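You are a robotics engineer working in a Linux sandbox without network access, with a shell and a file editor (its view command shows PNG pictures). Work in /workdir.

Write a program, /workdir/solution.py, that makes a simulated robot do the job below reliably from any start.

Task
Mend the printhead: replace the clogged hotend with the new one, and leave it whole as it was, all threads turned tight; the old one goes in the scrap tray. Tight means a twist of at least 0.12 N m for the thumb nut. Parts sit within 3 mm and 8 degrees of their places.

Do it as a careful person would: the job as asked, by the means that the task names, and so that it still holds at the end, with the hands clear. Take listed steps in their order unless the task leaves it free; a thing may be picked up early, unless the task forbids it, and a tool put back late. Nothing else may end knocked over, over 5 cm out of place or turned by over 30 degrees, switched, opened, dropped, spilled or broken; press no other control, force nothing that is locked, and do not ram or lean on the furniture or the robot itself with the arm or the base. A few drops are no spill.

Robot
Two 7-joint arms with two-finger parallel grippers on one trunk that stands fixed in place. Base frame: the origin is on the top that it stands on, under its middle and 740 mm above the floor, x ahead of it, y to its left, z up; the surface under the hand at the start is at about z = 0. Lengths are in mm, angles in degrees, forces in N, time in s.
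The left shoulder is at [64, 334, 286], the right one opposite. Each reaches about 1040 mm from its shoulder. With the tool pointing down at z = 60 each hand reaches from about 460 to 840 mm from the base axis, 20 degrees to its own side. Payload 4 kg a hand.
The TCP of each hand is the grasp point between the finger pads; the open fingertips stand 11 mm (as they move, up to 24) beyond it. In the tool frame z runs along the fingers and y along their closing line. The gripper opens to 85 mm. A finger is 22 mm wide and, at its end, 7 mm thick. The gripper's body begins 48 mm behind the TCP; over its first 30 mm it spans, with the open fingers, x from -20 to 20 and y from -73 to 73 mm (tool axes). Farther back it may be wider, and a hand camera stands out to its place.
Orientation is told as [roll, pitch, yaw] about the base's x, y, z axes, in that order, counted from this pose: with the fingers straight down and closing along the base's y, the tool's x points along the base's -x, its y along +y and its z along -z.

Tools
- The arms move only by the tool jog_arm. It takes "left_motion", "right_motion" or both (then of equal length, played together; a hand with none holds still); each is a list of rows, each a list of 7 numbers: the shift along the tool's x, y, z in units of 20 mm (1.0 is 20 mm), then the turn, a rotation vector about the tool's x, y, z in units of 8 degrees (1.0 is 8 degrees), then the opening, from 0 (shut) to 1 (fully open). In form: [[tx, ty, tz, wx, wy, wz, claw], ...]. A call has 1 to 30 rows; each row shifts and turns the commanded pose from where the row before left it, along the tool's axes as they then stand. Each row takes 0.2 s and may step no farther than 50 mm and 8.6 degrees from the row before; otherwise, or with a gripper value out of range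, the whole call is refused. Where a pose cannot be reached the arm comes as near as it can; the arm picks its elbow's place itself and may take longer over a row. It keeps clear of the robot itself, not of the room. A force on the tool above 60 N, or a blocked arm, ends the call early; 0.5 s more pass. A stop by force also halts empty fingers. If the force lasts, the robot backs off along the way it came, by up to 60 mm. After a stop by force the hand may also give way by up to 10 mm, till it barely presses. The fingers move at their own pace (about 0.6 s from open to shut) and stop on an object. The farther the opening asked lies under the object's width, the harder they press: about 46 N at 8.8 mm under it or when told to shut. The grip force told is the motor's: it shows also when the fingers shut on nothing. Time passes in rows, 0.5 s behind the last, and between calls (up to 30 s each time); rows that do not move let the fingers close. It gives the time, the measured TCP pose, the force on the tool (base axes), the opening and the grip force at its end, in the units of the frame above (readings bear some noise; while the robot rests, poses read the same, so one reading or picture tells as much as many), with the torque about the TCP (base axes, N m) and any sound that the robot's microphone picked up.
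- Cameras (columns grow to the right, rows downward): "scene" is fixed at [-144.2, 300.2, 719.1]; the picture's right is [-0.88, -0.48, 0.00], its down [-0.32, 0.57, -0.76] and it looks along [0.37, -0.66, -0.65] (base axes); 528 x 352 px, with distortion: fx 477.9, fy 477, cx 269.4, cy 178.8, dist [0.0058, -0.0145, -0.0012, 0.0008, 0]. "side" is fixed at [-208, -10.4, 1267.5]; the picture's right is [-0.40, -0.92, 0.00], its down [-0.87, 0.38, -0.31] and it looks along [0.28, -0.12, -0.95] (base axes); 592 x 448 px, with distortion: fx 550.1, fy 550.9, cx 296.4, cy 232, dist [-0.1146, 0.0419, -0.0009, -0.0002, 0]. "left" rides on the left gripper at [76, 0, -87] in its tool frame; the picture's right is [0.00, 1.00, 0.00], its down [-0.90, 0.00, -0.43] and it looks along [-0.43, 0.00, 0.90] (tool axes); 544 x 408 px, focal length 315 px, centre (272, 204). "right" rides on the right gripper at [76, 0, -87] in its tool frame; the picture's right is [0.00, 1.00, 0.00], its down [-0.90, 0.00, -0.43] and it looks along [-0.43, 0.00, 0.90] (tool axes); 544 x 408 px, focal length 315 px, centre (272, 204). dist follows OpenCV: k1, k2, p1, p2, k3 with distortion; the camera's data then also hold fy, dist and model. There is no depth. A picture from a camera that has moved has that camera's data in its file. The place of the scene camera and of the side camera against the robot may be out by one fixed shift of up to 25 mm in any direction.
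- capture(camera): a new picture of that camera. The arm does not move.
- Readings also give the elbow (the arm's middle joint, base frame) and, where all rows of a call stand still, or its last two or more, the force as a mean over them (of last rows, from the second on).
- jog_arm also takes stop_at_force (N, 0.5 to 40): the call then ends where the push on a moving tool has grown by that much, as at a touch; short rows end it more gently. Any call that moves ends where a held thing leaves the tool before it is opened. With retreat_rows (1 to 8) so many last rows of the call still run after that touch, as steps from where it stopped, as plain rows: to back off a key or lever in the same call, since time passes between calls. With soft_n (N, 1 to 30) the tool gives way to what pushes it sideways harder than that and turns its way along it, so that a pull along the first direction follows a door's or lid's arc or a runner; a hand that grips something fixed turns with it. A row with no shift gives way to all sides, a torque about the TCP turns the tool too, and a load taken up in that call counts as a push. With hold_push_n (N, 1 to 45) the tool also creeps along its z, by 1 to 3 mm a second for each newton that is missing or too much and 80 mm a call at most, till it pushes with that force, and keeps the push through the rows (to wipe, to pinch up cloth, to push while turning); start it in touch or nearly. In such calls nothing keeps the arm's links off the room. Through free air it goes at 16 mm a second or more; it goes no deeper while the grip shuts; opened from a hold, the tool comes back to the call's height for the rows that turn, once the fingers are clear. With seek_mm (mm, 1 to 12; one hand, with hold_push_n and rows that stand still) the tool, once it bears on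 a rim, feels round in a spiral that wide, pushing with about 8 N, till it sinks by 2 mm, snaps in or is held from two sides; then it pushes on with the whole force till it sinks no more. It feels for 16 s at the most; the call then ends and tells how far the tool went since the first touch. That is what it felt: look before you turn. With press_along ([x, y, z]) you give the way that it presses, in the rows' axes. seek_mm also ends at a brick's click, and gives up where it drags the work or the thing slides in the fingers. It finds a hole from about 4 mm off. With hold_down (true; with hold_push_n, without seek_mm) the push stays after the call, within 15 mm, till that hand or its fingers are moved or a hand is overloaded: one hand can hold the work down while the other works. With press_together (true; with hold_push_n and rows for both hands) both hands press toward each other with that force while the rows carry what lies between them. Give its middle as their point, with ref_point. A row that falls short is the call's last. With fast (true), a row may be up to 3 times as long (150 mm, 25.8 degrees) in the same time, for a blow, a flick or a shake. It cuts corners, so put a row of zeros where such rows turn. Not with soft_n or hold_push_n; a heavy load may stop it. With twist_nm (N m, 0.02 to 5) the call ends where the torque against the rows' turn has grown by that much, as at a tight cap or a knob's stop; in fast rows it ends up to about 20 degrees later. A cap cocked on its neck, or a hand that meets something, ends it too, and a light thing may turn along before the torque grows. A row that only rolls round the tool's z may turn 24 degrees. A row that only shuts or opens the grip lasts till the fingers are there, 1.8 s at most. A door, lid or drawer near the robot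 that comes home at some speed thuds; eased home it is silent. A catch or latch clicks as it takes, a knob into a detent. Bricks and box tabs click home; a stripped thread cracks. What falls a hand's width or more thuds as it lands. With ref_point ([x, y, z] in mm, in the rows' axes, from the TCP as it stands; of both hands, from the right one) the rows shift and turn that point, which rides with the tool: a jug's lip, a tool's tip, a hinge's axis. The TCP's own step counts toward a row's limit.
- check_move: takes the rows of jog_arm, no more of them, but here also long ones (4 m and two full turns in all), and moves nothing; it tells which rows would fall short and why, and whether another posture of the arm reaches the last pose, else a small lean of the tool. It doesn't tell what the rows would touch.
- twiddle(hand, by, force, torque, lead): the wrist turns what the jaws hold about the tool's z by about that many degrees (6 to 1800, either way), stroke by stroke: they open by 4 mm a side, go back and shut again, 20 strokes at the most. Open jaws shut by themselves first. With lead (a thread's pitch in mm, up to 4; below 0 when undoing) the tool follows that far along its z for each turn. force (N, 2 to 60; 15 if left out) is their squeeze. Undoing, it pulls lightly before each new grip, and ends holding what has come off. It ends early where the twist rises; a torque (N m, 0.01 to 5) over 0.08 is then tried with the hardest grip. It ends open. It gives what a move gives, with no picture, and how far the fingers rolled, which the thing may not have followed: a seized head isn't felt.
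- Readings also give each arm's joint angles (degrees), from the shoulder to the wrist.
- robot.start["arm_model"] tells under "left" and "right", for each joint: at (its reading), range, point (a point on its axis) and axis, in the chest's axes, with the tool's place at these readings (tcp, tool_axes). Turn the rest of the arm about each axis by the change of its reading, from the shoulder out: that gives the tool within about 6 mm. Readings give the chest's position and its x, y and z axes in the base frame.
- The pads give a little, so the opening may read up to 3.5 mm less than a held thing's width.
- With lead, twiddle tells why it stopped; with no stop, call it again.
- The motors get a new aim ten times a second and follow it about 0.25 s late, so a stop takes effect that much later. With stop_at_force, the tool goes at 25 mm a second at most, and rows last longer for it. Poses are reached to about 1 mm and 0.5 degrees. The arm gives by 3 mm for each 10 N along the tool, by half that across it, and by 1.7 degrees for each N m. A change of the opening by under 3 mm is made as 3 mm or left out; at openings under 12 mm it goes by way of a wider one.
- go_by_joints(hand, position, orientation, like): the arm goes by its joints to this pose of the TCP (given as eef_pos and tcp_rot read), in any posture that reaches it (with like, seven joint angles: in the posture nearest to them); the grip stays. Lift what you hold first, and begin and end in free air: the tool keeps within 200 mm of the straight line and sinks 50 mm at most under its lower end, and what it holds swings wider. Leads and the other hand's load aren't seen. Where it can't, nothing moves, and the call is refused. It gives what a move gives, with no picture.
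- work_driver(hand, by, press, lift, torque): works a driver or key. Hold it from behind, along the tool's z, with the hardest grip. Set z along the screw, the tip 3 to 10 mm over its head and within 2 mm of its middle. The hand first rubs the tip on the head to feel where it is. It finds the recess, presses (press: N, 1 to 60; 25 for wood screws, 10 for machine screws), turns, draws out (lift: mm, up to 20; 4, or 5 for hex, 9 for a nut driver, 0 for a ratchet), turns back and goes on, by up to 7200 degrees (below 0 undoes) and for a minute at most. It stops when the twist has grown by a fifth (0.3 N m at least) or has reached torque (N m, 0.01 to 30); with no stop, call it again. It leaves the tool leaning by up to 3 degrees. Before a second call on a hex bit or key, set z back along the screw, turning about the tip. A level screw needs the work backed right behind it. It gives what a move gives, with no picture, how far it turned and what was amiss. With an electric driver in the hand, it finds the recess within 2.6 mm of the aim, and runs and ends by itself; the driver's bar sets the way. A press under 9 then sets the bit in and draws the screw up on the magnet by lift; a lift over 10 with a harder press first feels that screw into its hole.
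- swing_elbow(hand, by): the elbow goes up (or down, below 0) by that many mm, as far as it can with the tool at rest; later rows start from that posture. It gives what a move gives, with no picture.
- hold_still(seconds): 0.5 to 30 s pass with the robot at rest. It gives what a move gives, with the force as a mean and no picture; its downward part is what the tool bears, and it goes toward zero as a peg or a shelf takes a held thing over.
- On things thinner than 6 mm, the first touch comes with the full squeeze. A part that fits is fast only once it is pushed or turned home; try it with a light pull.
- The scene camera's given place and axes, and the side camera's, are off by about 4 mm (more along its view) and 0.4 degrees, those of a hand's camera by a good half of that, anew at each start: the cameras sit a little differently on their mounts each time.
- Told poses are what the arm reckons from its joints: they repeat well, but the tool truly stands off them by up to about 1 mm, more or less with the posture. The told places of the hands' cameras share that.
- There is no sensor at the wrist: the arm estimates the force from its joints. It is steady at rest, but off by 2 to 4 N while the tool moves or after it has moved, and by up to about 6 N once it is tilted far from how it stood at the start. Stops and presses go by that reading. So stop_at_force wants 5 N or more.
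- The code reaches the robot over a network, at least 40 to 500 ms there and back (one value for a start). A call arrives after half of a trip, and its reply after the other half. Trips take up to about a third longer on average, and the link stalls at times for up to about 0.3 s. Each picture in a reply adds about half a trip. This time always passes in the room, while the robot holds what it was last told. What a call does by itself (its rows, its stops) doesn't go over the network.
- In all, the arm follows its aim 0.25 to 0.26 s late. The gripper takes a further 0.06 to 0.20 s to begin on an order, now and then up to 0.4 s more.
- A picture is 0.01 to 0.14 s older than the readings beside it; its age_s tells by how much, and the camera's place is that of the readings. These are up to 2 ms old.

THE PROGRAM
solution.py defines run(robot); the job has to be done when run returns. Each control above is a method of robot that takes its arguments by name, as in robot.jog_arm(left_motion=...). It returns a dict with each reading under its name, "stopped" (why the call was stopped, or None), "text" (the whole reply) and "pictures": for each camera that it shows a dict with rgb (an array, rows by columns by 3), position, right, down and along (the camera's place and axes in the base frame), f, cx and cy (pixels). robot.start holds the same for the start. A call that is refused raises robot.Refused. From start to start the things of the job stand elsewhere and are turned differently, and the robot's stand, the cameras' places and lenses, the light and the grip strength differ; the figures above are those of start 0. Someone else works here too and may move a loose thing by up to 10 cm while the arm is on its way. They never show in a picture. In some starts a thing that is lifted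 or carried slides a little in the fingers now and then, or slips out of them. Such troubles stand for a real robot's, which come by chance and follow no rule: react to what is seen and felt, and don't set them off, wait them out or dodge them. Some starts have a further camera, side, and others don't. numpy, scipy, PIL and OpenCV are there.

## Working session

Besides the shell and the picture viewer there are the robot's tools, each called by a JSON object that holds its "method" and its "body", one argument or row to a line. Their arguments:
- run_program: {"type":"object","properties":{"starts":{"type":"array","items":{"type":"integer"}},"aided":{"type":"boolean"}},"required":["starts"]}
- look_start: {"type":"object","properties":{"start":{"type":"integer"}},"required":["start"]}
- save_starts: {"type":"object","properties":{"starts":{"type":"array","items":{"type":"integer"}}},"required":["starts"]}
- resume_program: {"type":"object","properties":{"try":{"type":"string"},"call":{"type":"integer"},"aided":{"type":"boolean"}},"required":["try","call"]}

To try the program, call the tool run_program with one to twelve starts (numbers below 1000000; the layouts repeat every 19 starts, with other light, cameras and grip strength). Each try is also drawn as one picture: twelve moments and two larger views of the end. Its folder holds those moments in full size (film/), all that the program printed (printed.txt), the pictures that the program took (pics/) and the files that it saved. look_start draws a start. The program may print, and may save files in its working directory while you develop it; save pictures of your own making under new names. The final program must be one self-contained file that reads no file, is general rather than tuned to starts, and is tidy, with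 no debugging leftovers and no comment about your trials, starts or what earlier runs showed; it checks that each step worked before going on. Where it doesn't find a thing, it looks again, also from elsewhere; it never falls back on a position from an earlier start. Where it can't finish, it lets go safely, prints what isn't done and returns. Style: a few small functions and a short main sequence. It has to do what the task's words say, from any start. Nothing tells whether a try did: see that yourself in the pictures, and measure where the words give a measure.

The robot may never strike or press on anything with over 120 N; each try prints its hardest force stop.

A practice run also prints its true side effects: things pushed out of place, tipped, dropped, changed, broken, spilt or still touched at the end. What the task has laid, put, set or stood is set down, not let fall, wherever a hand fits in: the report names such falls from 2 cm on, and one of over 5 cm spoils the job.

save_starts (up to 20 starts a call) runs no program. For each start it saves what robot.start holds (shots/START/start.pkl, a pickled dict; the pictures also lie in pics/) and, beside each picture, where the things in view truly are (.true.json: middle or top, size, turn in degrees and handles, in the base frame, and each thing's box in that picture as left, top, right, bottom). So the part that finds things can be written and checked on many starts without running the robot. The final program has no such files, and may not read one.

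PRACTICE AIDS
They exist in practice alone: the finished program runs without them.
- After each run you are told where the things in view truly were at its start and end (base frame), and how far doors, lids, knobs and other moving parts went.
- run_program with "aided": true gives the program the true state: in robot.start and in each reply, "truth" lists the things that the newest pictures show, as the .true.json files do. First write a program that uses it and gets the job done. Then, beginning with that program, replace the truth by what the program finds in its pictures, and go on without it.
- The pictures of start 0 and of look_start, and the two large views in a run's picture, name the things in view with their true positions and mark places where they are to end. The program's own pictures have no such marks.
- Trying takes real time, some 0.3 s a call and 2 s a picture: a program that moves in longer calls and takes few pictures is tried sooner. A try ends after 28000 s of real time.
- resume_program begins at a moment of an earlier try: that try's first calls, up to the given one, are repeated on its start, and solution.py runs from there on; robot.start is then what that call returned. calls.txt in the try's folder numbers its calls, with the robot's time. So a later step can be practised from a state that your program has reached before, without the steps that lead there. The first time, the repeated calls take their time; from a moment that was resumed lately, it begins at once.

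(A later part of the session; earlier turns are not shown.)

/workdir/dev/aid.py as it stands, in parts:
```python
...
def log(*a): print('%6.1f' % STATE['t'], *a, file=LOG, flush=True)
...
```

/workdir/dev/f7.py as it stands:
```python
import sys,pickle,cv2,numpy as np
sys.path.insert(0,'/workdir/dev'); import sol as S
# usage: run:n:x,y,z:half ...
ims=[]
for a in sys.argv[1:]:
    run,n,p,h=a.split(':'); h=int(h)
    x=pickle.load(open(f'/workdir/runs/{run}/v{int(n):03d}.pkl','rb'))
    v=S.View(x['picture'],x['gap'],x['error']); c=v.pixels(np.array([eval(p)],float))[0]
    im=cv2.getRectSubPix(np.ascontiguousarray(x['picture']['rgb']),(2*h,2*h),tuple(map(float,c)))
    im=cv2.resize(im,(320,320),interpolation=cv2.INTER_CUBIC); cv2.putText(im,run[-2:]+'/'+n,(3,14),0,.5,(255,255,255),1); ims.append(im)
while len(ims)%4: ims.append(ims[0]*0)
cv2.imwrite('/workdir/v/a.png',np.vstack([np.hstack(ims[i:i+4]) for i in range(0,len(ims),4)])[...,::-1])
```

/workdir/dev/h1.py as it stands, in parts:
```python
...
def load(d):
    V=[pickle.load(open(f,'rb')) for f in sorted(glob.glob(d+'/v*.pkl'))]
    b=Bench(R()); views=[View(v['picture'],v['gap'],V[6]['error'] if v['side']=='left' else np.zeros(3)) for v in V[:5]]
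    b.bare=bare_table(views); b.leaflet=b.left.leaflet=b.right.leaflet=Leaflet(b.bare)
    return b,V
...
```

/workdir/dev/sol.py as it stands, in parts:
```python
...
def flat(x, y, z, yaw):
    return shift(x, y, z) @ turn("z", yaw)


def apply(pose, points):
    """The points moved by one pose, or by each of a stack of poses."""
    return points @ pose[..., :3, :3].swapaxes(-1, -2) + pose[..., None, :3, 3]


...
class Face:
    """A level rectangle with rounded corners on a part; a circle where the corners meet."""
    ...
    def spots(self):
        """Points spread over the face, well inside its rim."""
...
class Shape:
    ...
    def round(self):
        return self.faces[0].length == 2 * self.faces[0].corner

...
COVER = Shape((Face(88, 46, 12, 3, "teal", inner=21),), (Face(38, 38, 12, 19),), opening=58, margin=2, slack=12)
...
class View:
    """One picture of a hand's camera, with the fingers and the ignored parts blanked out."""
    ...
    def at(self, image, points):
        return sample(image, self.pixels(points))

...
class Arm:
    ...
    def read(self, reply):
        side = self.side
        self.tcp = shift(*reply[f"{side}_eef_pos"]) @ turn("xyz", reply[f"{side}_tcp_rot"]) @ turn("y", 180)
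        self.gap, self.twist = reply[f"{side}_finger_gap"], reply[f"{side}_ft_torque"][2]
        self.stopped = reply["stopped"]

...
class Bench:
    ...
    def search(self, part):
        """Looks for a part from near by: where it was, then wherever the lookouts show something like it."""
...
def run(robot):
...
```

View /workdir/v/a.png

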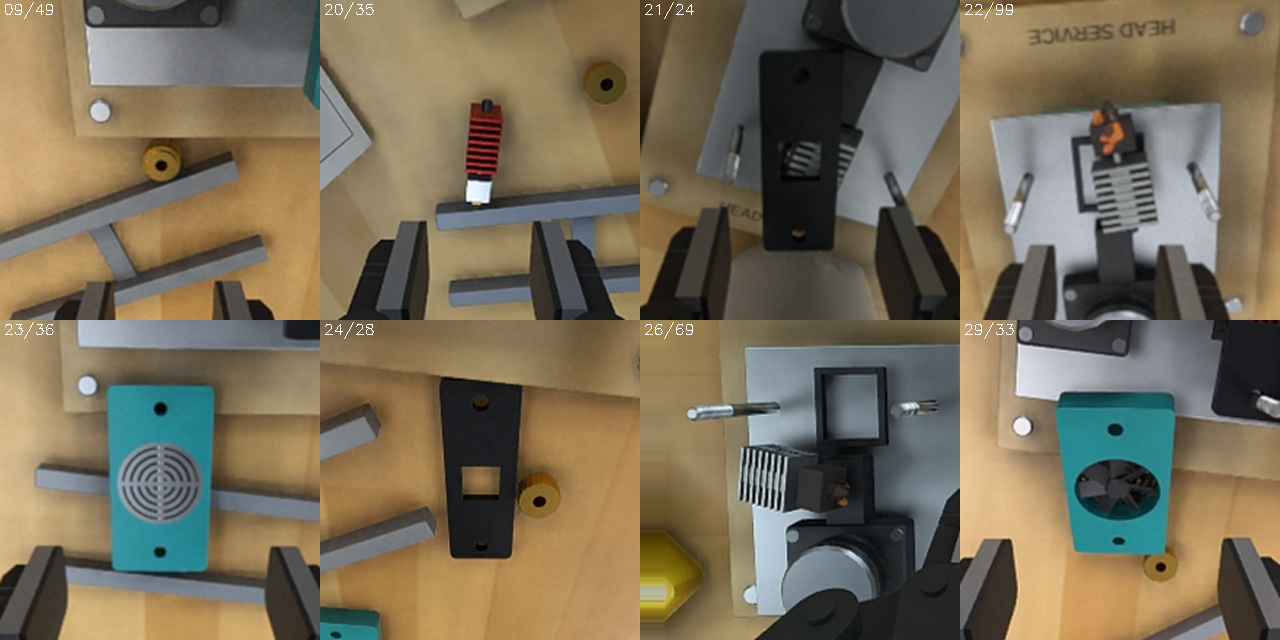

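```bash
cd /workdir && python - <<'EOF'
import re,glob
seen=set(); n=set()
for f in sorted(glob.glob('runs/0[012]*/log.txt')):
    r=f.split('/')[1]
    if int(r[:3])<8 or r[:3] in('022',): continue
    n.add(r.split('start')[1])
    L=open(f).read().split('\n'); part=phase=None
    for i,l in enumerate(L):
        m=re.search(r'> (pick|bring|unscrew|tip|lay_flat) ((?:\w+ )+?(?:nut|cover|clamp|hotend(?: clamp)?))',l)
        if m: part=m.group(2)
        if 'left the tool' in l and ' jog ' in l:
            pos=re.search(r'\[(.*?)\]',l).group(1); lift='stop_at_force' in l
            key={'left thumb nut':'nut','right thumb nut':'nut','fan cover':'cover','hotend clamp':'clamp','new hotend':'new','clogged hotend':'clo'}.get(part,'?')
            nxt=[x for x in L[i:i+40] if ' pic ' in x][:2]
            T=[t for x in nxt for t in re.findall(key+r'\[[^\]]*\]/-?\d+/\d+',x)]
            p=[float(v) for v in pos.split(',')]
            T=sorted(set(T),key=lambda t:sum((float(a)-b)**2 for a,b in zip(re.search(r'\[(.*?)\]',t).group(1).split(',')[:2],p)))[:1]
            print(r,'lift ' if lift else 'carry',[round(v) for v in p],T)
print(len(n))
EOF
```

```text
013_start17 carry [191, -332, 99] []
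013_start2 lift  [168, 25, 72] ['nut[170, 22, 6]/75/0']
014_start39 lift  [-98, -138, 44] ['clamp[-98, -136, 3]/-89/0']
014_start44 carry [104, 86, 126] ['cover[103, 84, 6]/-90/0']
014_start45 lift  [171, -294, 102] ['cover[171, -300, 61]/-90/0']
015_start61 lift  [324, -225, 84] ['nut[322, -225, 6]/-48/0']
016_start60 lift  [304, 219, 52] ['cover[304, 220, 6]/-90/0']
016_start69 carry [149, -181, 123] ['cover[132, -191, 35]/-107/90']
016_start69 lift  [141, -541, 41] []
016_start71 lift  [42, -553, 77] ['new[29, -541, 7]/-134/0']
016_start71 carry [191, -80, 125] ['nut[241, -23, 6]/-66/180']
016_start74 lift  [170, -293, 100] ['cover[170, -301, 61]/-90/0']
017_start71 carry [191, -79, 126] ['nut[251, -82, 9]/39/90']
018_start71 carry [322, -273, 125] ['nut[320, -243, 6]/22/0']
019_start69 lift  [320, -277, 84] ['nut[321, -279, 6]/-161/180']
019_start71 carry [132, -136, 124] []
020_start69 lift  [135, -112, 79] ['nut[133, -112, 6]/-17/0']
021_start102 lift  [170, -292, 102] ['clamp[170, -301, 53]/-89/0']
021_start109 lift  [177, -300, 99] ['clo[158, -300, 43]/-90/0']
40
```

```bash
cd /workdir && python - <<'EOF'
import re,glob,pickle,subprocess,sys
sys.path.insert(0,'dev'); from sol import *
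import collections
out=collections.defaultdict(list); G=collections.defaultdict(list)
for f in sorted(glob.glob('runs/02[12]*/v*.pkl')+glob.glob('runs/016*/v*.pkl')):
    v=pickle.load(open(f,'rb'))
    if v['tcp'][2,3]>200: continue
    for t in v['picture']['truth']:
        if t['name'] in('new hotend','hotend clamp','fan cover','clogged hotend') and t['centre'][2]<70 and norm(np.array(t['centre'][:2])-v['tcp'][:2,3])<22:
            out[t['name'],t['tilt']>140].append('%s:%d:%s:%d'%(f.split('/')[1],int(f[-7:-4]),','.join(str(int(x)) for x in t['centre']),50 if 'new' in t['name'] else 80))
            if t['name']=='fan cover' and v['poses']['fan cover'] is not None:
                w=View(v['picture'],v['gap'],v['error']); p=flat(*t['centre'][:2],t['centre'][2]-6,t['yaw'])
                g=w.at(w.rgb.mean(axis=2),apply(p,Face(34,34,12,17).spots())); c=w.at(w.rgb[...,1],apply(p,COVER.faces[0].spots()))
                G[t['tilt']>140].append((np.median(g)/np.median(c),np.percentile(g,80)/np.median(c)))
print({k:len(v) for k,v in out.items()})
for k,g in G.items(): print(k,np.percentile(g,[0,5,50,95,100],axis=0).round(2).T)
a=[]
for n in ('new hotend','hotend clamp'):
    a+=out[n,True][:2]+out[n,False][-2:]
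subprocess.run(['python','dev/f7.py']+a); print(a)
EOF
```

```text
{('hotend clamp', False): 292, ('fan cover', False): 202, ('clogged hotend', False): 217, ('new hotend', False): 170, ('hotend clamp', True): 5, ('fan cover', True): 43, ('new hotend', True): 3}
False [[0.56 0.63 0.75 0.86 1.03]
 [0.63 0.7  0.83 0.97 1.26]]
True [[0.25 0.27 0.31 0.34 0.34]
 [0.37 0.38 0.47 0.61 0.62]]
['022_start129:23:12,-117,7:50', '022_start129:24:109,-50,43:50', '022_start127:28:159,-100,43:50', '022_start129:20:-2,-231,7:50', '022_start109:36:185,-420,3:80', '022_start109:37:170,-301,53:80', '022_start129:25:217,122,3:80', '022_start129:26:120,-51,53:80']
```

View /workdir/v/a.png

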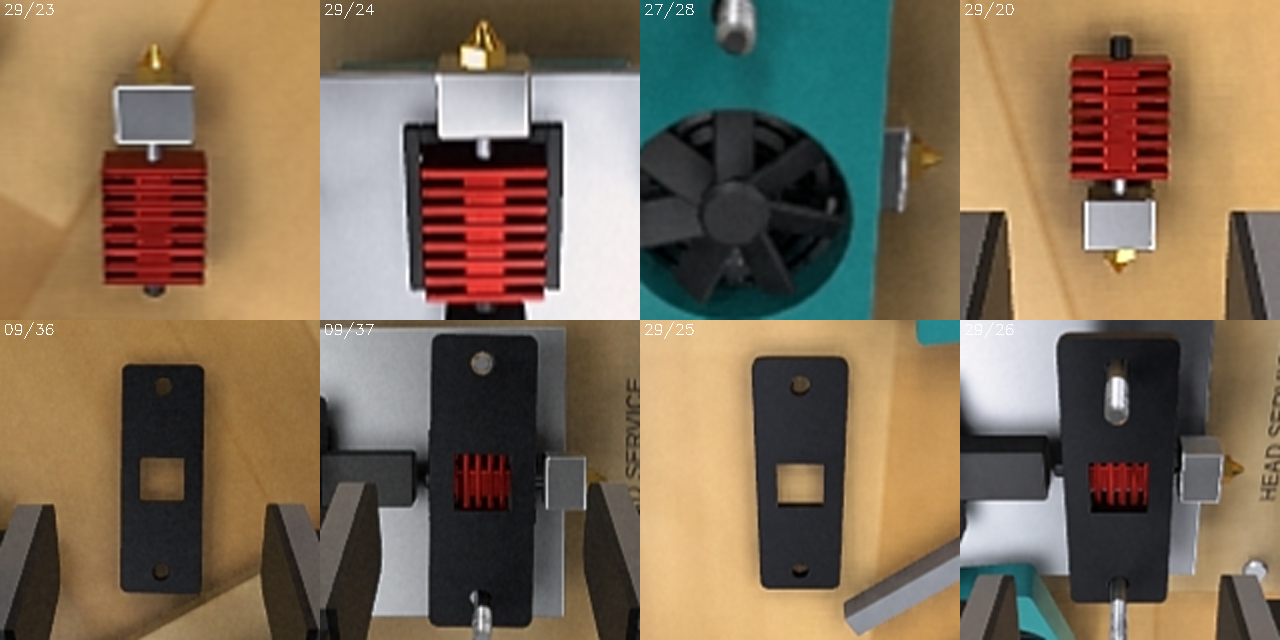

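```bash
cd /workdir && wc -l src/* && cat src/a_geometry.py src/b_things.py
```

```text
   80 src/a_geometry.py
  135 src/b_things.py
  264 src/c_vision.py
  154 src/d_arm.py
  572 src/e_job.py
 1205 total
"""Replaces the printhead's clogged hotend.

Lengths are in mm and angles in degrees. A pose is a 4 x 4 matrix in the base frame. A part's frame lies at the middle
of its underside, x along its length; the fingers close along its y. The printhead's frame lies on the table under the
middle of the fan cover, x towards the extruder.
"""
import itertools
from contextlib import suppress
from dataclasses import dataclass, field
from functools import cached_property, partial

import cv2
import numpy as np
from numpy.linalg import inv, norm
from scipy.optimize import minimize
from scipy.spatial.transform import Rotation


class Mishap(Exception):
    """A step went wrong in a way that another try may put right."""


class Stuck(Exception):
    """The job cannot be finished."""


# ---------------------------------------------------------------- poses

def shift(x=0.0, y=0.0, z=0.0):
    pose = np.eye(4)
    pose[:3, 3] = x, y, z
    return pose


def turn(axes, degrees):
    pose = np.eye(4)
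    pose[:3, :3] = Rotation.from_euler(axes, degrees, degrees=True).as_matrix()
    return pose


def flat(x, y, z, yaw):
    return shift(x, y, z) @ turn("z", yaw)


def apply(pose, points):
    """The points moved by one pose, or by each of a stack of poses."""
    return points @ pose[..., :3, :3].swapaxes(-1, -2) + pose[..., None, :3, 3]


def rotvec(pose):
    return Rotation.from_matrix(pose[:3, :3]).as_rotvec(degrees=True)


def apart(a, b):
    """Distance and angle between two poses."""
    return norm(a[:3, 3] - b[:3, 3]), norm(rotvec(inv(a) @ b))


def nearest(poses, pose):
    """The index of the pose that is turned most like this one."""
    return int(np.argmin([apart(pose, other)[1] for other in poses]))


def heading(pose):
    return np.degrees(np.arctan2(pose[1, 0], pose[0, 0]))


def wrap(degrees):
    return (degrees + 180) % 360 - 180


def spaced(line):
    """Points a millimetre apart along a line."""
    along = np.r_[0, np.cumsum(norm(np.diff(line, axis=0), axis=1))]
    return np.transpose([np.interp(np.arange(0, along[-1] - 0.5), along, axis) for axis in line.T])


DOWN = turn("x", 180)  # fingers down, the camera on the +x side


# ---------------------------------------------------------------- the things

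@dataclass(frozen=True)
class Face:
    """A level rectangle with rounded corners on a part; a circle where the corners meet."""
    length: float
    width: float
    z: float
    corner: float
    colour: str = ""
    x: float = 0.0
    inner: float = 0.0     # its colour begins this far from its middle

    def rim(self, grown=0.0, z=None):
        """Points a millimetre apart along its edge, or along a line that much farther out."""
        angles = np.radians(np.repeat([0, 90, 180, 270], 16) + np.tile(np.linspace(0.1, 89.9, 16), 4))[np.r_[:64, 0]]
        outward = np.c_[np.cos(angles), np.sin(angles)]
        loop = np.sign(outward) * (np.array([self.length, self.width]) / 2 - self.corner) + (self.corner + grown) * outward
        return spaced(np.c_[loop + (self.x, 0), np.full(65, self.z if z is None else z)])

    def spots(self):
        """Points spread over the face, well inside its rim."""
        half = np.array([self.length, self.width]) / 2
        points = np.array(list(itertools.product(np.linspace(-1, 1, 9), np.linspace(-1, 1, 7)))) * (half - 1.5)
        beyond = norm(np.maximum(abs(points) - half + self.corner, 0), axis=1) - max(self.corner - 1.4, 0)
        points = points[(beyond <= 0) & (norm(points, axis=1) >= self.inner)]
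        return np.c_[points + (self.x, 0), np.full(len(points), self.z)]


@dataclass(frozen=True)
class Shape:
    faces: tuple           # the top of its body first
    holes: tuple = ()
    opening: float = 0.0   # of the fingers on their way past it
    margin: float = 0.0    # the fingertips stay this far above its underside
    slack: float = 0.0     # if the hand comes down to within this of its seat, it has gone in

    @property
    def size(self):
        return self.faces[0].length, self.faces[0].width, self.faces[0].z

    @property
    def round(self):
        return self.faces[0].length == 2 * self.faces[0].corner

    @property
    def symmetric(self):
        return len(self.faces) == 1


NUT = Shape((Face(18, 18, 11, 9, "yellow", inner=4),), (Face(5.5, 5.5, 11, 2.75),), opening=28, margin=2, slack=5.5)
NUT_ON_EDGE = Shape((Face(18, 11, 18, 0.5, "yellow"),), opening=28, margin=2)   # gripped by its two faces
COVER = Shape((Face(88, 46, 12, 3, "teal", inner=21),), (Face(38, 38, 12, 19),), opening=58, margin=2, slack=12)
CLAMP = Shape((Face(84, 30, 5, 3, "black", inner=13),), (Face(16, 16, 5, 0.5),), opening=42, margin=1, slack=12)
NEW_HOTEND, OLD_HOTEND = (
    Shape((Face(26, 22, 14, 0.5, sink), Face(11.5, 16, 13, 0.5, block, x=-23)), opening=29, margin=5.5, slack=1.5)
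    for sink, block in (("red", "silver"), ("finned", "burnt")))
TRAY = Shape((Face(120, 90, 22, 8, "yellow"),))
EXTRUDER = Shape((Face(66, 40, 44, 3, x=58),))   # with its feed block, from the hotend's seat

STUD_Y = 34         # the studs stand this far to either side of the printhead's middle
HOTEND_SEAT, CLAMP_SEAT, COVER_SEAT, NUT_SEAT = 36, 50, 55, 67   # heights above the table
NUT_TRAVEL = 4.8    # a nut that is off its thread rests this far above its seat
PITCH = 0.8         # of the thread
TIGHT = 0.12        # N m
TRAY_FLOOR = 4
LEAFLET_SLOPE, LEAFLET_TOP = np.radians(63), 265
HEAD_BOXES = (      # x, y and z ranges: board, plate, feed block, extruder
    ((-65, 104), (-75, 75), (0, 10)), ((-25, 88), (-44, 44), (0, 36)),
    ((21, 48), (-8, 8), (0, 50)), ((48, 92), (-21, 21), (0, 80)))


@dataclass(eq=False)
class Part:
    name: str
    shape: Shape
    seat: np.ndarray = None    # its place in the printhead's frame
    pose: np.ndarray = None    # where it was last seen
    turned: float = 0.0        # how far a nut has been turned down its thread
    tried: list = field(default_factory=list)   # grasps that have failed


def solid(pose, x, y, z, radius=0.0):
    """An obstacle: a box of these ranges in the pose's frame, swollen by the radius."""
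    low, high = np.array([x, y, z], float).T
    return inv(pose @ shift(*(low + high) / 2)), (high - low) / 2, radius


def part_solid(part, top=None):
    length, width, height = part.shape.size
    return solid(part.pose, (-length / 2, length / 2), (-width / 2, width / 2), (0, top or height))


def walls(tray):
    x, y, z = np.array(tray.shape.size) / (2, 2, 1)
    return [solid(tray.pose @ turn("z", yaw), (far - 4, far), (-half, half), (0, z))
            for yaw, far, half in ((0, x, y), (90, y, x), (180, x, y), (270, y, x))]


def distance_to(obstacle, points):
    frame, half, radius = obstacle
    beyond = np.abs(points @ frame[:3, :3].T + frame[:3, 3]) - half
    return norm(np.maximum(beyond, 0), axis=-1) + np.minimum(beyond.max(-1), 0) - radius


# ---------------------------------------------------------------- the hand's build

FULL_OPEN = 85.0
WRIST = 309.5                 # from the wrist joint to the TCP
SHOULDER_Z = 286
WRIST_RANGE = (250, 725)      # the wrist's distance from the shoulder
MAST = np.array([-25.0, 0.0])


def fingertip(gap):
    """How far the fingertips stand beyond the TCP."""
    return np.interp(gap, (0, 18, 30, 46, 60, 85), (23.9, 24.1, 23.6, 21.7, 19.0, 11.1))


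def hand_balls(gap):
    """Balls that fill the hand and the wrist: rows of x, y, z and radius in the tool frame."""
    half, tip = gap / 2, fingertip(gap)
    finger = [(7, half + 3.5, tip - 4, 3.5), (-7, half + 3.5, tip - 4, 3.5), (0, half + 7, tip - 25, 9),
              (0, half + 20, tip - 55, 17), (0, 42 + gap / 8, -65, 20)]
    body = [(0, 0, -90, 40), (80, 0, -100, 24)] + [(0, 0, -z, 46) for z in (140, 195, 250, WRIST)]
    return np.array(finger + [(x, -y, z, r) for x, y, z, r in finger] + body)


def grasp(shape, yaw, pitch=0, roll=0):
    """The tool's pose in the part's frame. Pitch leans it about the closing line, roll across that."""
    dip = 10 * abs(np.sin(np.radians(pitch))) + (shape.opening / 2 + 3) * abs(np.sin(np.radians(roll)))
    lean = turn("ZYX", (yaw, pitch, roll))
    return shift(z=shape.margin + 4 + dip) @ lean @ shift(z=fingertip(shape.size[1]) - 4) @ DOWN
```

```bash
cd /workdir && cat src/c_vision.py src/d_arm.py
```

```text
# ---------------------------------------------------------------- pictures

CAMERA = shift(76, 0, -87) @ turn("y", -25.5) @ turn("z", 90)   # in the tool frame: x right, y down, z along the view
CELL = 4
TABLE = np.dstack(np.meshgrid(np.arange(-140.0, 580, CELL), np.arange(-740.0, 420, CELL), 0.0))
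LIKE_ENOUGH, SURE = 0.5, 0.7   # likeness to a part: worth a closer look, and beyond doubt


def ramp(value, zero, one):
    return np.clip((value - zero) / (one - zero), 0, 1)


def blurred(image, sigma):
    return cv2.GaussianBlur(image, (0, 0), sigma)


def sample(image, pixels):
    """The image between its pixels; 0 beyond its border."""
    count = pixels.size // 2
    rows = np.resize(pixels.astype(np.float32), (count // 1024 + 1, 1024, 2))
    values = cv2.remap(image, rows, None, cv2.INTER_LINEAR)
    return values.reshape(-1, *image.shape[2:])[:count].reshape(pixels.shape[:-1] + image.shape[2:])


def climb(merit, start, step=1.0):
    """Where a function has its nearby maximum."""
    simplex = start + step * np.eye(len(start) + 1, len(start))
    return minimize(lambda x: -merit(x), start, method="Nelder-Mead", options=dict(initial_simplex=simplex, xatol=0.03)).x


class View:
    """One picture of a hand's camera, with the fingers and the ignored parts blanked out."""

    def __init__(self, picture, gap, error, ignored=()):
        self.picture, self.gap, self.error, self.ignored = picture, gap, error, ignored
        self.rgb = picture["rgb"].astype(np.float32)
        told = shift(*picture["position"])
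        told[:3, :3] = Rotation.from_matrix([picture[axis] for axis in ("right", "down", "along")]).as_matrix().T
        self.camera = told @ inv(CAMERA) @ shift(*error) @ CAMERA

    def pixels(self, points, camera=None):
        camera = self.camera if camera is None else camera
        local = (points - camera[:3, 3]) @ camera[:3, :3]
        scale = self.picture["f"] / np.maximum(local[..., 2:], 1)
        return local[..., :2] * scale + [self.picture["cx"] - 0.5, self.picture["cy"] - 0.5]

    def at(self, image, points):
        return sample(image, self.pixels(points))

    @cached_property
    def clear(self):
        mask = np.ones(self.rgb.shape[:2], np.float32)
        half, tip = self.gap / 2, fingertip(self.gap)
        finger = np.array([(12, half - 2, tip + 1), (-12, half - 2, tip + 1), (12, half + 12, tip), (-20, half - 4, -40),
                           (20, half + 36, tip - 45), (20, 85, -70), (20, half - 4, -60), (-20, 85, -70)])
        blanks = [self.pixels(finger * [1, side, 1], shift(*self.error) @ CAMERA) for side in (1, -1)]
        blanks += [self.pixels(apply(part.pose, self.silhouette(part.shape, part.pose, 3))) for part in self.ignored]
        for corners in blanks:
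            cv2.fillConvexPoly(mask, cv2.convexHull(corners.astype(np.int32)), 0)
        mask[-30:] = 0
        return mask

    def silhouette(self, shape, pose, grown=0.0):
        """The corners of a part's outline in this picture, in the part's frame."""
        body = np.vstack([shape.faces[0].rim(grown, z) for z in (0, shape.size[2])])
        return body[cv2.convexHull(self.pixels(apply(pose, body)).astype(np.float32), returnPoints=False)[:, 0]]

    @cached_property
    def colours(self):
        """How much each pixel is of each colour, from 0 to 1."""
        red, green, blue = blurred(self.rgb, 0.9).transpose(2, 0, 1) + 8
        warmth, yellowness, light = np.log(red / green), np.log(green / blue), (red + green + blue) / 3
        neutral = ramp(abs(warmth + 0.04), 0.22, 0.13) * ramp(abs(yellowness + 0.04), 0.34, 0.22)
        grain = blurred(abs(np.log(light / blurred(light, 2))), 2.5)
        warm = (warmth > 0.05) & (yellowness > 0.2) & (light > 60)
        wood_warmth, wood_yellowness, wood_light = (np.median(one[warm]) for one in (warmth, yellowness, light))
        golden = ramp(yellowness - wood_yellowness, 0.13, 0.27) * ramp(warmth, 0.75, 0.6)
        pale = ramp(light / wood_light, 1.15, 1.3) * ramp(yellowness, 0.3, 0.42) * ramp(warmth - wood_warmth, -0.1, -0.16)
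        gleaming = ramp(green, 210, 230) * ramp(yellowness, 0.1, 0.2) * ramp(warmth, 0.16, 0.1)
        colours = dict(
            teal=ramp(warmth, -0.18, -0.4),
            red=ramp(warmth, 0.42, 0.7) * ramp(yellowness, 0.55, 0.4),
            yellow=np.max([golden, pale, gleaming], axis=0),
            black=neutral * ramp(light, 105, 70),
            silver=neutral * ramp(light, 50, 70),
            finned=neutral * ramp(grain, 0.02, 0.045) * ramp(cv2.morphologyEx(light, cv2.MORPH_CLOSE, np.ones((5, 5))), 50, 70),
            burnt=np.maximum(ramp(light, 100, 75), ramp(warmth, 0.38, 0.5)),
            wood=((abs(warmth - wood_warmth) < 0.17) & (light > 0.4 * wood_light)
                  & (yellowness > wood_yellowness / 2) & (yellowness < wood_yellowness + 0.3)))
        return {name: (share * self.clear).astype(np.float32) for name, share in colours.items()}

    @cached_property
    def tones(self):
        return blurred(np.sqrt(self.rgb + 8), 0.8)


def camera_error(views):
    """How far the camera sits off its nominal place on the hand, from where it shows the fully open fingers."""
    half, tip = views[0].gap / 2, fingertip(FULL_OPEN)
    edges = np.array([  # two ends and a point on the darker side
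        ((-11, 0, -7), (-11, 0, -34), (0, 0, -11)), ((-6, 0, 0), (6, 0, 0), (0, 0, -11)),
        ((11, 1.45, -5), (11, 1.45, -35), (0, 0, -11)), ((11, 6.6, -12), (11, 6.6, -35), (11, 20, -11)),
        ((11, 1.5, -3.55), (11, 6, -3.55), (11, 3, -11)), ((11, 2, -37.3), (11, 6, -37.3), (11, 3, -61))]) + (0, half, tip)
    edges = np.concatenate([edges, edges * (1, -1, 1)])
    grey = np.sqrt(np.mean([view.rgb.mean(axis=2) for view in views], axis=0))
    coarse, fine = (np.dstack(np.gradient(blurred(grey, sigma))[::-1]) for sigma in (2.5, 1.0))

    def contrast(error, slope):
        a, b, dark = views[0].pixels(edges, shift(*error) @ CAMERA).transpose(1, 0, 2)
        across = (b - a)[:, ::-1] * (1, -1) / norm(b - a, axis=1, keepdims=True)
        across *= np.sign(((a - dark) * across).sum(axis=1, keepdims=True))
        return (sample(slope, np.linspace(a, b, 20)) * across).sum() / 20

    tries = np.array(list(itertools.product(range(-6, 7, 2), range(-6, 7, 2), range(-8, 9, 2))), float)
    error = max(tries, key=lambda error: contrast(error, coarse))
    for slope in (coarse, fine):
        error = climb(lambda error: contrast(error, slope), error)
    return error


def wide(cells, size):
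    """Those of the table's cells that make up patches at least this wide."""
    return cv2.morphologyEx(cells.astype(np.uint8), cv2.MORPH_OPEN, np.ones((size // CELL | 1,) * 2)) > 0


def distance_from(cells):
    return cv2.distanceTransform((~cells).astype(np.uint8), cv2.DIST_L2, 5) * CELL


def bare_table(views):
    """Which cells of the table are bare, each judged by the nearest view."""
    bare = np.array([view.at(view.colours["wood"], TABLE) > 0.6 for view in views])
    distance = [norm(TABLE - view.camera[:3, 3], axis=-1) + 1e4 * (view.at(view.clear, TABLE) < 1) for view in views]
    chosen = np.take_along_axis(bare, np.argmin(distance, axis=0)[None], axis=0)[0] & (np.min(distance, axis=0) < 1e4)
    return wide(cv2.medianBlur(chosen.astype(np.uint8), 3), 36)


class Leaflet:
    """The tall card that leans back behind the work. What the pictures do not show is taken for part of it."""

    def __init__(self, bare):
        cells = wide(~bare, 160)
        self.distance = distance_from(cells) - distance_from(~cells)

    def rise(self, tools, opening, margin):
        """How far each tool pose has to rise for the hand to pass it by the margin."""
        balls = hand_balls(opening)
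        centres, radii = apply(tools, balls[:, :3]), balls[:, 3] + margin
        distance = sample(self.distance, (centres[..., :2] - TABLE[0, 0, :2]) / CELL)
        needed = np.minimum(radii / np.cos(LEAFLET_SLOPE) - distance * np.tan(LEAFLET_SLOPE), LEAFLET_TOP + radii)
        return np.maximum(needed - centres[..., 2], 0).max(axis=1)


# ---------------------------------------------------------------- finding a part in pictures

def likeness(view, shape, poses):
    """For each pose: how well the part's faces show their colours, and how little of its colour lies around it."""
    def share(image, points):
        pixels = view.pixels(apply(poses, points))
        return sample(image, pixels).sum(axis=-1) / np.maximum(sample(view.clear, pixels).sum(axis=-1), 0.6 * len(points))

    faces = [share(view.colours[face.colour], face.spots()) for face in shape.faces]
    top = shape.faces[0]
    rims = (top.rim(7, z)[::round(top.length / 7)] for z in (0, top.z))
    beside = np.minimum(*(view.at(view.colours[top.colour], apply(poses, rim)) for rim in rims))
    return np.prod(faces, axis=0) ** (1 / len(faces)) - beside.mean(axis=-1)


def edge_points(view, shape, pose):
    """Points on the part's visible edges, in its frame, and the direction across each edge in the picture."""
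    corners = view.silhouette(shape, pose)
    loops = [spaced(np.vstack([corners, corners[:1]]))] + [face.rim() for face in shape.faces + shape.holes]
    pixels = [view.pixels(apply(pose, loop)) for loop in loops]
    along = np.vstack([np.roll(loop, -1, axis=0) - np.roll(loop, 1, axis=0) for loop in pixels])
    points, across = np.vstack(loops), along[:, ::-1] * (1, -1) / (norm(along, axis=1, keepdims=True) + 1e-9)
    seen = view.at(view.clear, apply(pose, points)) > 0.99
    return points[seen], across[seen]


def around(pose, shape, reach):
    """Poses like this one: shifted by up to the reach, and turned by up to twice as many degrees."""
    yaws = [0] if shape.round else np.linspace(-2 * reach, 2 * reach, 13)
    poses = np.tile([pose @ turn("z", yaw) for yaw in yaws], ((2 * reach + 1) ** 2, 1, 1, 1))
    poses[..., :2, 3] += np.array(list(itertools.product(range(-reach, reach + 1), repeat=2)))[:, None]
    return poses.reshape(-1, 4, 4)


def refine(views, shape, pose):
    """Shifts and turns the pose until the part's edges lie on those in the pictures."""
    def contrast(poses):
        total = 0.0
        for view, points, across in edges:
            pixels = view.pixels(apply(poses, points))
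            tone, colour = (sample(image, pixels + width * across) - sample(image, pixels - width * across)
                            for image in (view.tones, view.colours[shape.faces[0].colour]))
            total += (np.log1p(2 * norm(tone, axis=-1)) + abs(colour) / 2).sum(axis=-1)
        return total

    def moved(change):
        return pose @ flat(*change[:2], 0, 0 if shape.round else change[2])

    for width, reach in ((2.0, 6), (1.0, 0)):
        edges = [(view, *edge_points(view, shape, pose)) for view in views]
        poses = around(pose, shape, reach)
        pose = poses[contrast(poses).argmax()]
        pose = moved(climb(lambda change: contrast(moved(change)), np.zeros(2 if shape.round else 3), step=0.7))
    return pose


def follow(view, shape, pose):
    """The pose of a part that lies about there, or None."""
    poses = around(pose, shape, 8)
    scores = likeness(view, shape, poses)
    if scores.max() < LIKE_ENOUGH:
        return None
    tied = poses[scores > scores.max() - 0.03].mean(axis=0)
    return refine([view], shape, flat(*tied[:3, 3], heading(tied)))


def sightings(view, shape, ground):
    """Poses of what looks like such a part. The ground gives its height on each cell of the table, or nan."""
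    top = shape.faces[0]
    places = TABLE + np.nan_to_num(ground)[..., None] * (0, 0, 1)
    coloured = view.at(view.colours[top.colour], places + (0, 0, top.z))
    inner, outer = (cv2.blur(coloured, (round(size / CELL) | 1,) * 2) for size in (top.width, 1.5 * top.length))
    merit = np.where((inner > 0.25) & np.isfinite(ground), inner - outer, 0)
    places = places.reshape(-1, 3)[np.argsort(-merit, axis=None)[:np.clip((merit > 0.05).sum(), 1, 600)]]
    yaws = [0] if shape.round else range(0, 180 if shape.symmetric else 360, 12)
    poses = np.tile([turn("z", yaw) for yaw in yaws], (len(places), 1, 1))
    poses[:, :3, 3] = np.repeat(places, len(yaws), axis=0)
    scores, found = likeness(view, shape, poses), []
    while len(found) < 4 and scores.max() > LIKE_ENOUGH - 0.15:
        best = poses[scores.argmax()]
        found.append(follow(view, shape, best))
        scores[norm(poses[:, :3, 3] - best[:3, 3], axis=1) < top.width] = 0
    return [pose for pose in found if pose is not None]


def sight(views, shape, ground):
    """The pose on which the pictures agree best, or None."""
    poses = [pose for view in views for pose in sightings(view, shape, ground)]
    if not poses:
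        return None
    scores = np.array([likeness(view, shape, np.array(poses)) for view in views])
    best = np.maximum(scores, 0).sum(axis=0).argmax()
    showing = [view for view, score in zip(views, scores[:, best]) if score > LIKE_ENOUGH]
    return refine(showing, shape, poses[best]) if showing else None


def shows_hole(view, pose):
    """Whether a nut has its dark hole on top, which it has not when it lies on its side."""
    hole, ring = (np.median(view.at(view.rgb.mean(axis=2), apply(pose, Face(2 * r, 2 * r, NUT.size[2], r).rim())))
                  for r in (1.3, 5))
    return hole < 0.6 * ring


def find_head(views):
    """The printhead's pose: the fan cover gives its place, the extruder hides the wood on one side of it."""
    cover = sight(views, COVER, np.full(TABLE.shape[:2], COVER_SEAT))
    if cover is None:
        return None
    extruder = Face(36, 36, 80, 3, x=70).spots()
    return min((flat(*cover[:2, 3], 0, heading(cover) + yaw) for yaw in (90, -90)),
               key=lambda head: sum(view.at(view.colours["wood"], apply(head, extruder)).sum() for view in views))
# ---------------------------------------------------------------- one arm

TRAVEL_Z = 125   # the TCP's least height on the way: what hangs from it clears the printhead


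def above(pose, z=TRAVEL_Z):
    return shift(z=max(0.0, z - pose[2, 3])) @ pose


class Arm:
    """Moves one arm. Ways run in polar coordinates about its base, so that they never wind up the last joint."""

    def __init__(self, robot, side, hub, rest, lookouts):
        self.robot, self.side = robot, side
        self.base, self.other_base = (
            np.add(robot.start["arm_model"][name]["point"][0], robot.start["chest position"])[:2]
            for name in (side, "left" if side == "right" else "right"))
        self.hub = self.polar(shift(*hub, 0) @ DOWN)[:2]   # free air in which to turn the hand
        self.rest = flat(*rest) @ DOWN
        self.lookouts = [flat(*place) @ DOWN for place in lookouts]
        self.camera_error, self.leaflet = np.zeros(3), None
        self.read(robot.start)
        self.aim, self.opening = self.tcp, FULL_OPEN

    def read(self, reply):
        side = self.side
        self.tcp = shift(*reply[f"{side}_eef_pos"]) @ turn("xyz", reply[f"{side}_tcp_rot"]) @ turn("y", 180)
        self.gap, self.twist = reply[f"{side}_finger_gap"], reply[f"{side}_ft_torque"][2]
        self.stopped = reply["stopped"]

    def polar(self, pose):
        """Radius, bearing, height, two leans and the spin, which is 0 with the camera facing away from the base."""
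        x, y = pose[:2, 3] - self.base
        bearing = np.degrees(np.arctan2(y, x))
        angles = Rotation.from_matrix((turn("z", -bearing) @ pose @ DOWN)[:3, :3]).as_euler("XYZ", degrees=True)
        return np.array([np.hypot(x, y), bearing, pose[2, 3], *angles])

    def from_polar(self, q):
        return flat(*self.base, q[2], q[1]) @ shift(q[0]) @ turn("XYZ", q[3:]) @ DOWN

    def steps(self, way, stride=35, swing=8.3):
        """Poses from the present aim along the way, at most a stride and a swing apart."""
        poses, a = [], self.polar(self.aim)
        for b in map(self.polar, way):
            if abs(wrap(b[5] - a[5])) < 45:
                b[5] = a[5] + wrap(b[5] - a[5])
            probes = [self.from_polar(q) for q in np.linspace(a, b, 9)]
            need = 8 * max(max(np.divide(apart(*pair), (stride, swing))) for pair in zip(probes, probes[1:]))
            poses += [self.from_polar(q) for q in np.linspace(a, b, int(np.ceil(need - 1e-3)) + 1)[1:]]
            a = b
        return poses or [self.aim]

    def rows(self, poses, opening):
        moves = [inv(a) @ b for a, b in zip([self.aim] + poses, poses)]
        rows = [np.r_[move[:3, 3] / 20, rotvec(move) / 8, opening / FULL_OPEN].round(5).tolist() for move in moves]
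        return {f"{self.side}_motion": rows}

    def can_follow(self, way, opening):
        poses = self.steps(way)
        poses = poses[::len(poses) // -30][::-1]   # thinned out to 30 at most, with the last one kept
        try:
            return "every row is in reach" in self.robot.check_move(**self.rows(poses, opening))["text"]
        except self.robot.Refused:
            return False

    def play(self, poses, **options):
        """Runs through the poses; tells whether that went to the end."""
        for first in range(0, len(poses), 30):
            chunk = poses[first:first + 30]
            self.read(self.robot.jog_arm(**self.rows(chunk, self.opening), **options))
            if self.stopped or np.any(np.greater(apart(self.tcp, chunk[-1]), (7, 4))):
                self.aim = self.tcp
                return False
            self.aim = chunk[-1]
        return True

    def move(self, goal):
        """A short move through free air."""
        if not self.play(self.steps([goal])):
            raise Mishap(f"the {self.side} arm did not arrive ({self.stopped or 'it fell short'})")

    def route(self, goal, opening):
        """A way up, across and down to the goal that keeps clear of the robot and the leaflet, or None."""
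        start, end = above(self.aim), above(goal)
        high = max(start[2, 3], end[2, 3])
        by_hub = [self.from_polar(np.r_[self.hub, self.polar(pose)[2:]]) for pose in (start, end)]
        inward, outward = (self.from_polar(np.r_[self.hub[0], self.polar(pose)[1:]]) for pose in (start, end))
        ways = ([above(start, high), above(end, high), end], [start, *by_hub, end],
                [start, inward, *by_hub, outward, end])
        for way in ways:
            passing = np.array([above(pose) for pose in self.steps(way)])
            rise = self.leaflet.rise(passing, opening, margin=30).max() if self.leaflet else 0
            way = [shift(z=rise) @ pose for pose in way] + [end]
            if self.can_follow(way + [goal], opening):
                return way
        return None

    def approach(self, goal, opening=None):
        """Goes to the goal or, if that lies low, to the travel height over it. The fingers widen only there."""
        opening = self.opening if opening is None else opening
        self.opening = min(self.opening, opening)
        for _ in range(3):
            way = self.route(goal, opening)
            if way is None:
                break
            if self.play(self.steps(way)):
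                return self.set_fingers(opening)
            if self.stopped:
                raise Mishap(f"the {self.side} arm was stopped ({self.stopped})")
        raise Mishap(f"the {self.side} arm finds no way")

    def get_clear(self):
        """Rises to the travel height, and gives way to the other arm until it is free to go on from there."""
        for _ in range(4):
            if self.play(self.steps([above(self.aim)])) and self.route(self.rest, self.opening):
                return
            away = self.aim[:2, 3] - self.other_base
            self.feel_to(shift(*15 * away / norm(away)) @ self.aim)

    def feel_to(self, goal, force=7):
        """Moves gently towards the goal until the tool is there or meets something; tells how much is left."""
        near = shift(z=np.clip(self.aim[2, 3] - goal[2, 3], 0, 12)) @ goal
        if self.play(self.steps([near], 5, 2), stop_at_force=force + 1):
            self.play(self.steps([goal], 2, 2), stop_at_force=force)
        return apart(self.tcp, goal)[0]

    def come_down(self, goal):
        """Feels its way to a grasp; tells whether it got there."""
        for _ in range(3):
            if self.feel_to(goal) < 1.6:
                return True
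            self.aim = self.tcp
        return apart(self.tcp, goal)[0] < 2.5

    def trim(self):
        """After a move through free air: takes out what presses have left between the aim and the tool."""
        if apart(self.tcp, self.aim)[0] > 1.4:
            aim, self.aim = self.aim, self.tcp
            self.play(self.steps([aim]))

    def set_fingers(self, opening):
        self.opening = opening
        self.play([self.aim])

    def by_joints(self, pose, joints):
        angles = Rotation.from_matrix((pose @ turn("y", 180))[:3, :3]).as_euler("xyz", degrees=True)
        self.read(self.robot.go_by_joints(hand=self.side, position=pose[:3, 3].tolist(),
                                          orientation=angles.tolist(), like=list(joints)))
        self.aim = self.tcp

    def look(self):
        self.trim()
        self.play([self.aim])
        return View(self.robot.capture(camera=self.side)["pictures"][self.side], self.gap, self.camera_error)
```

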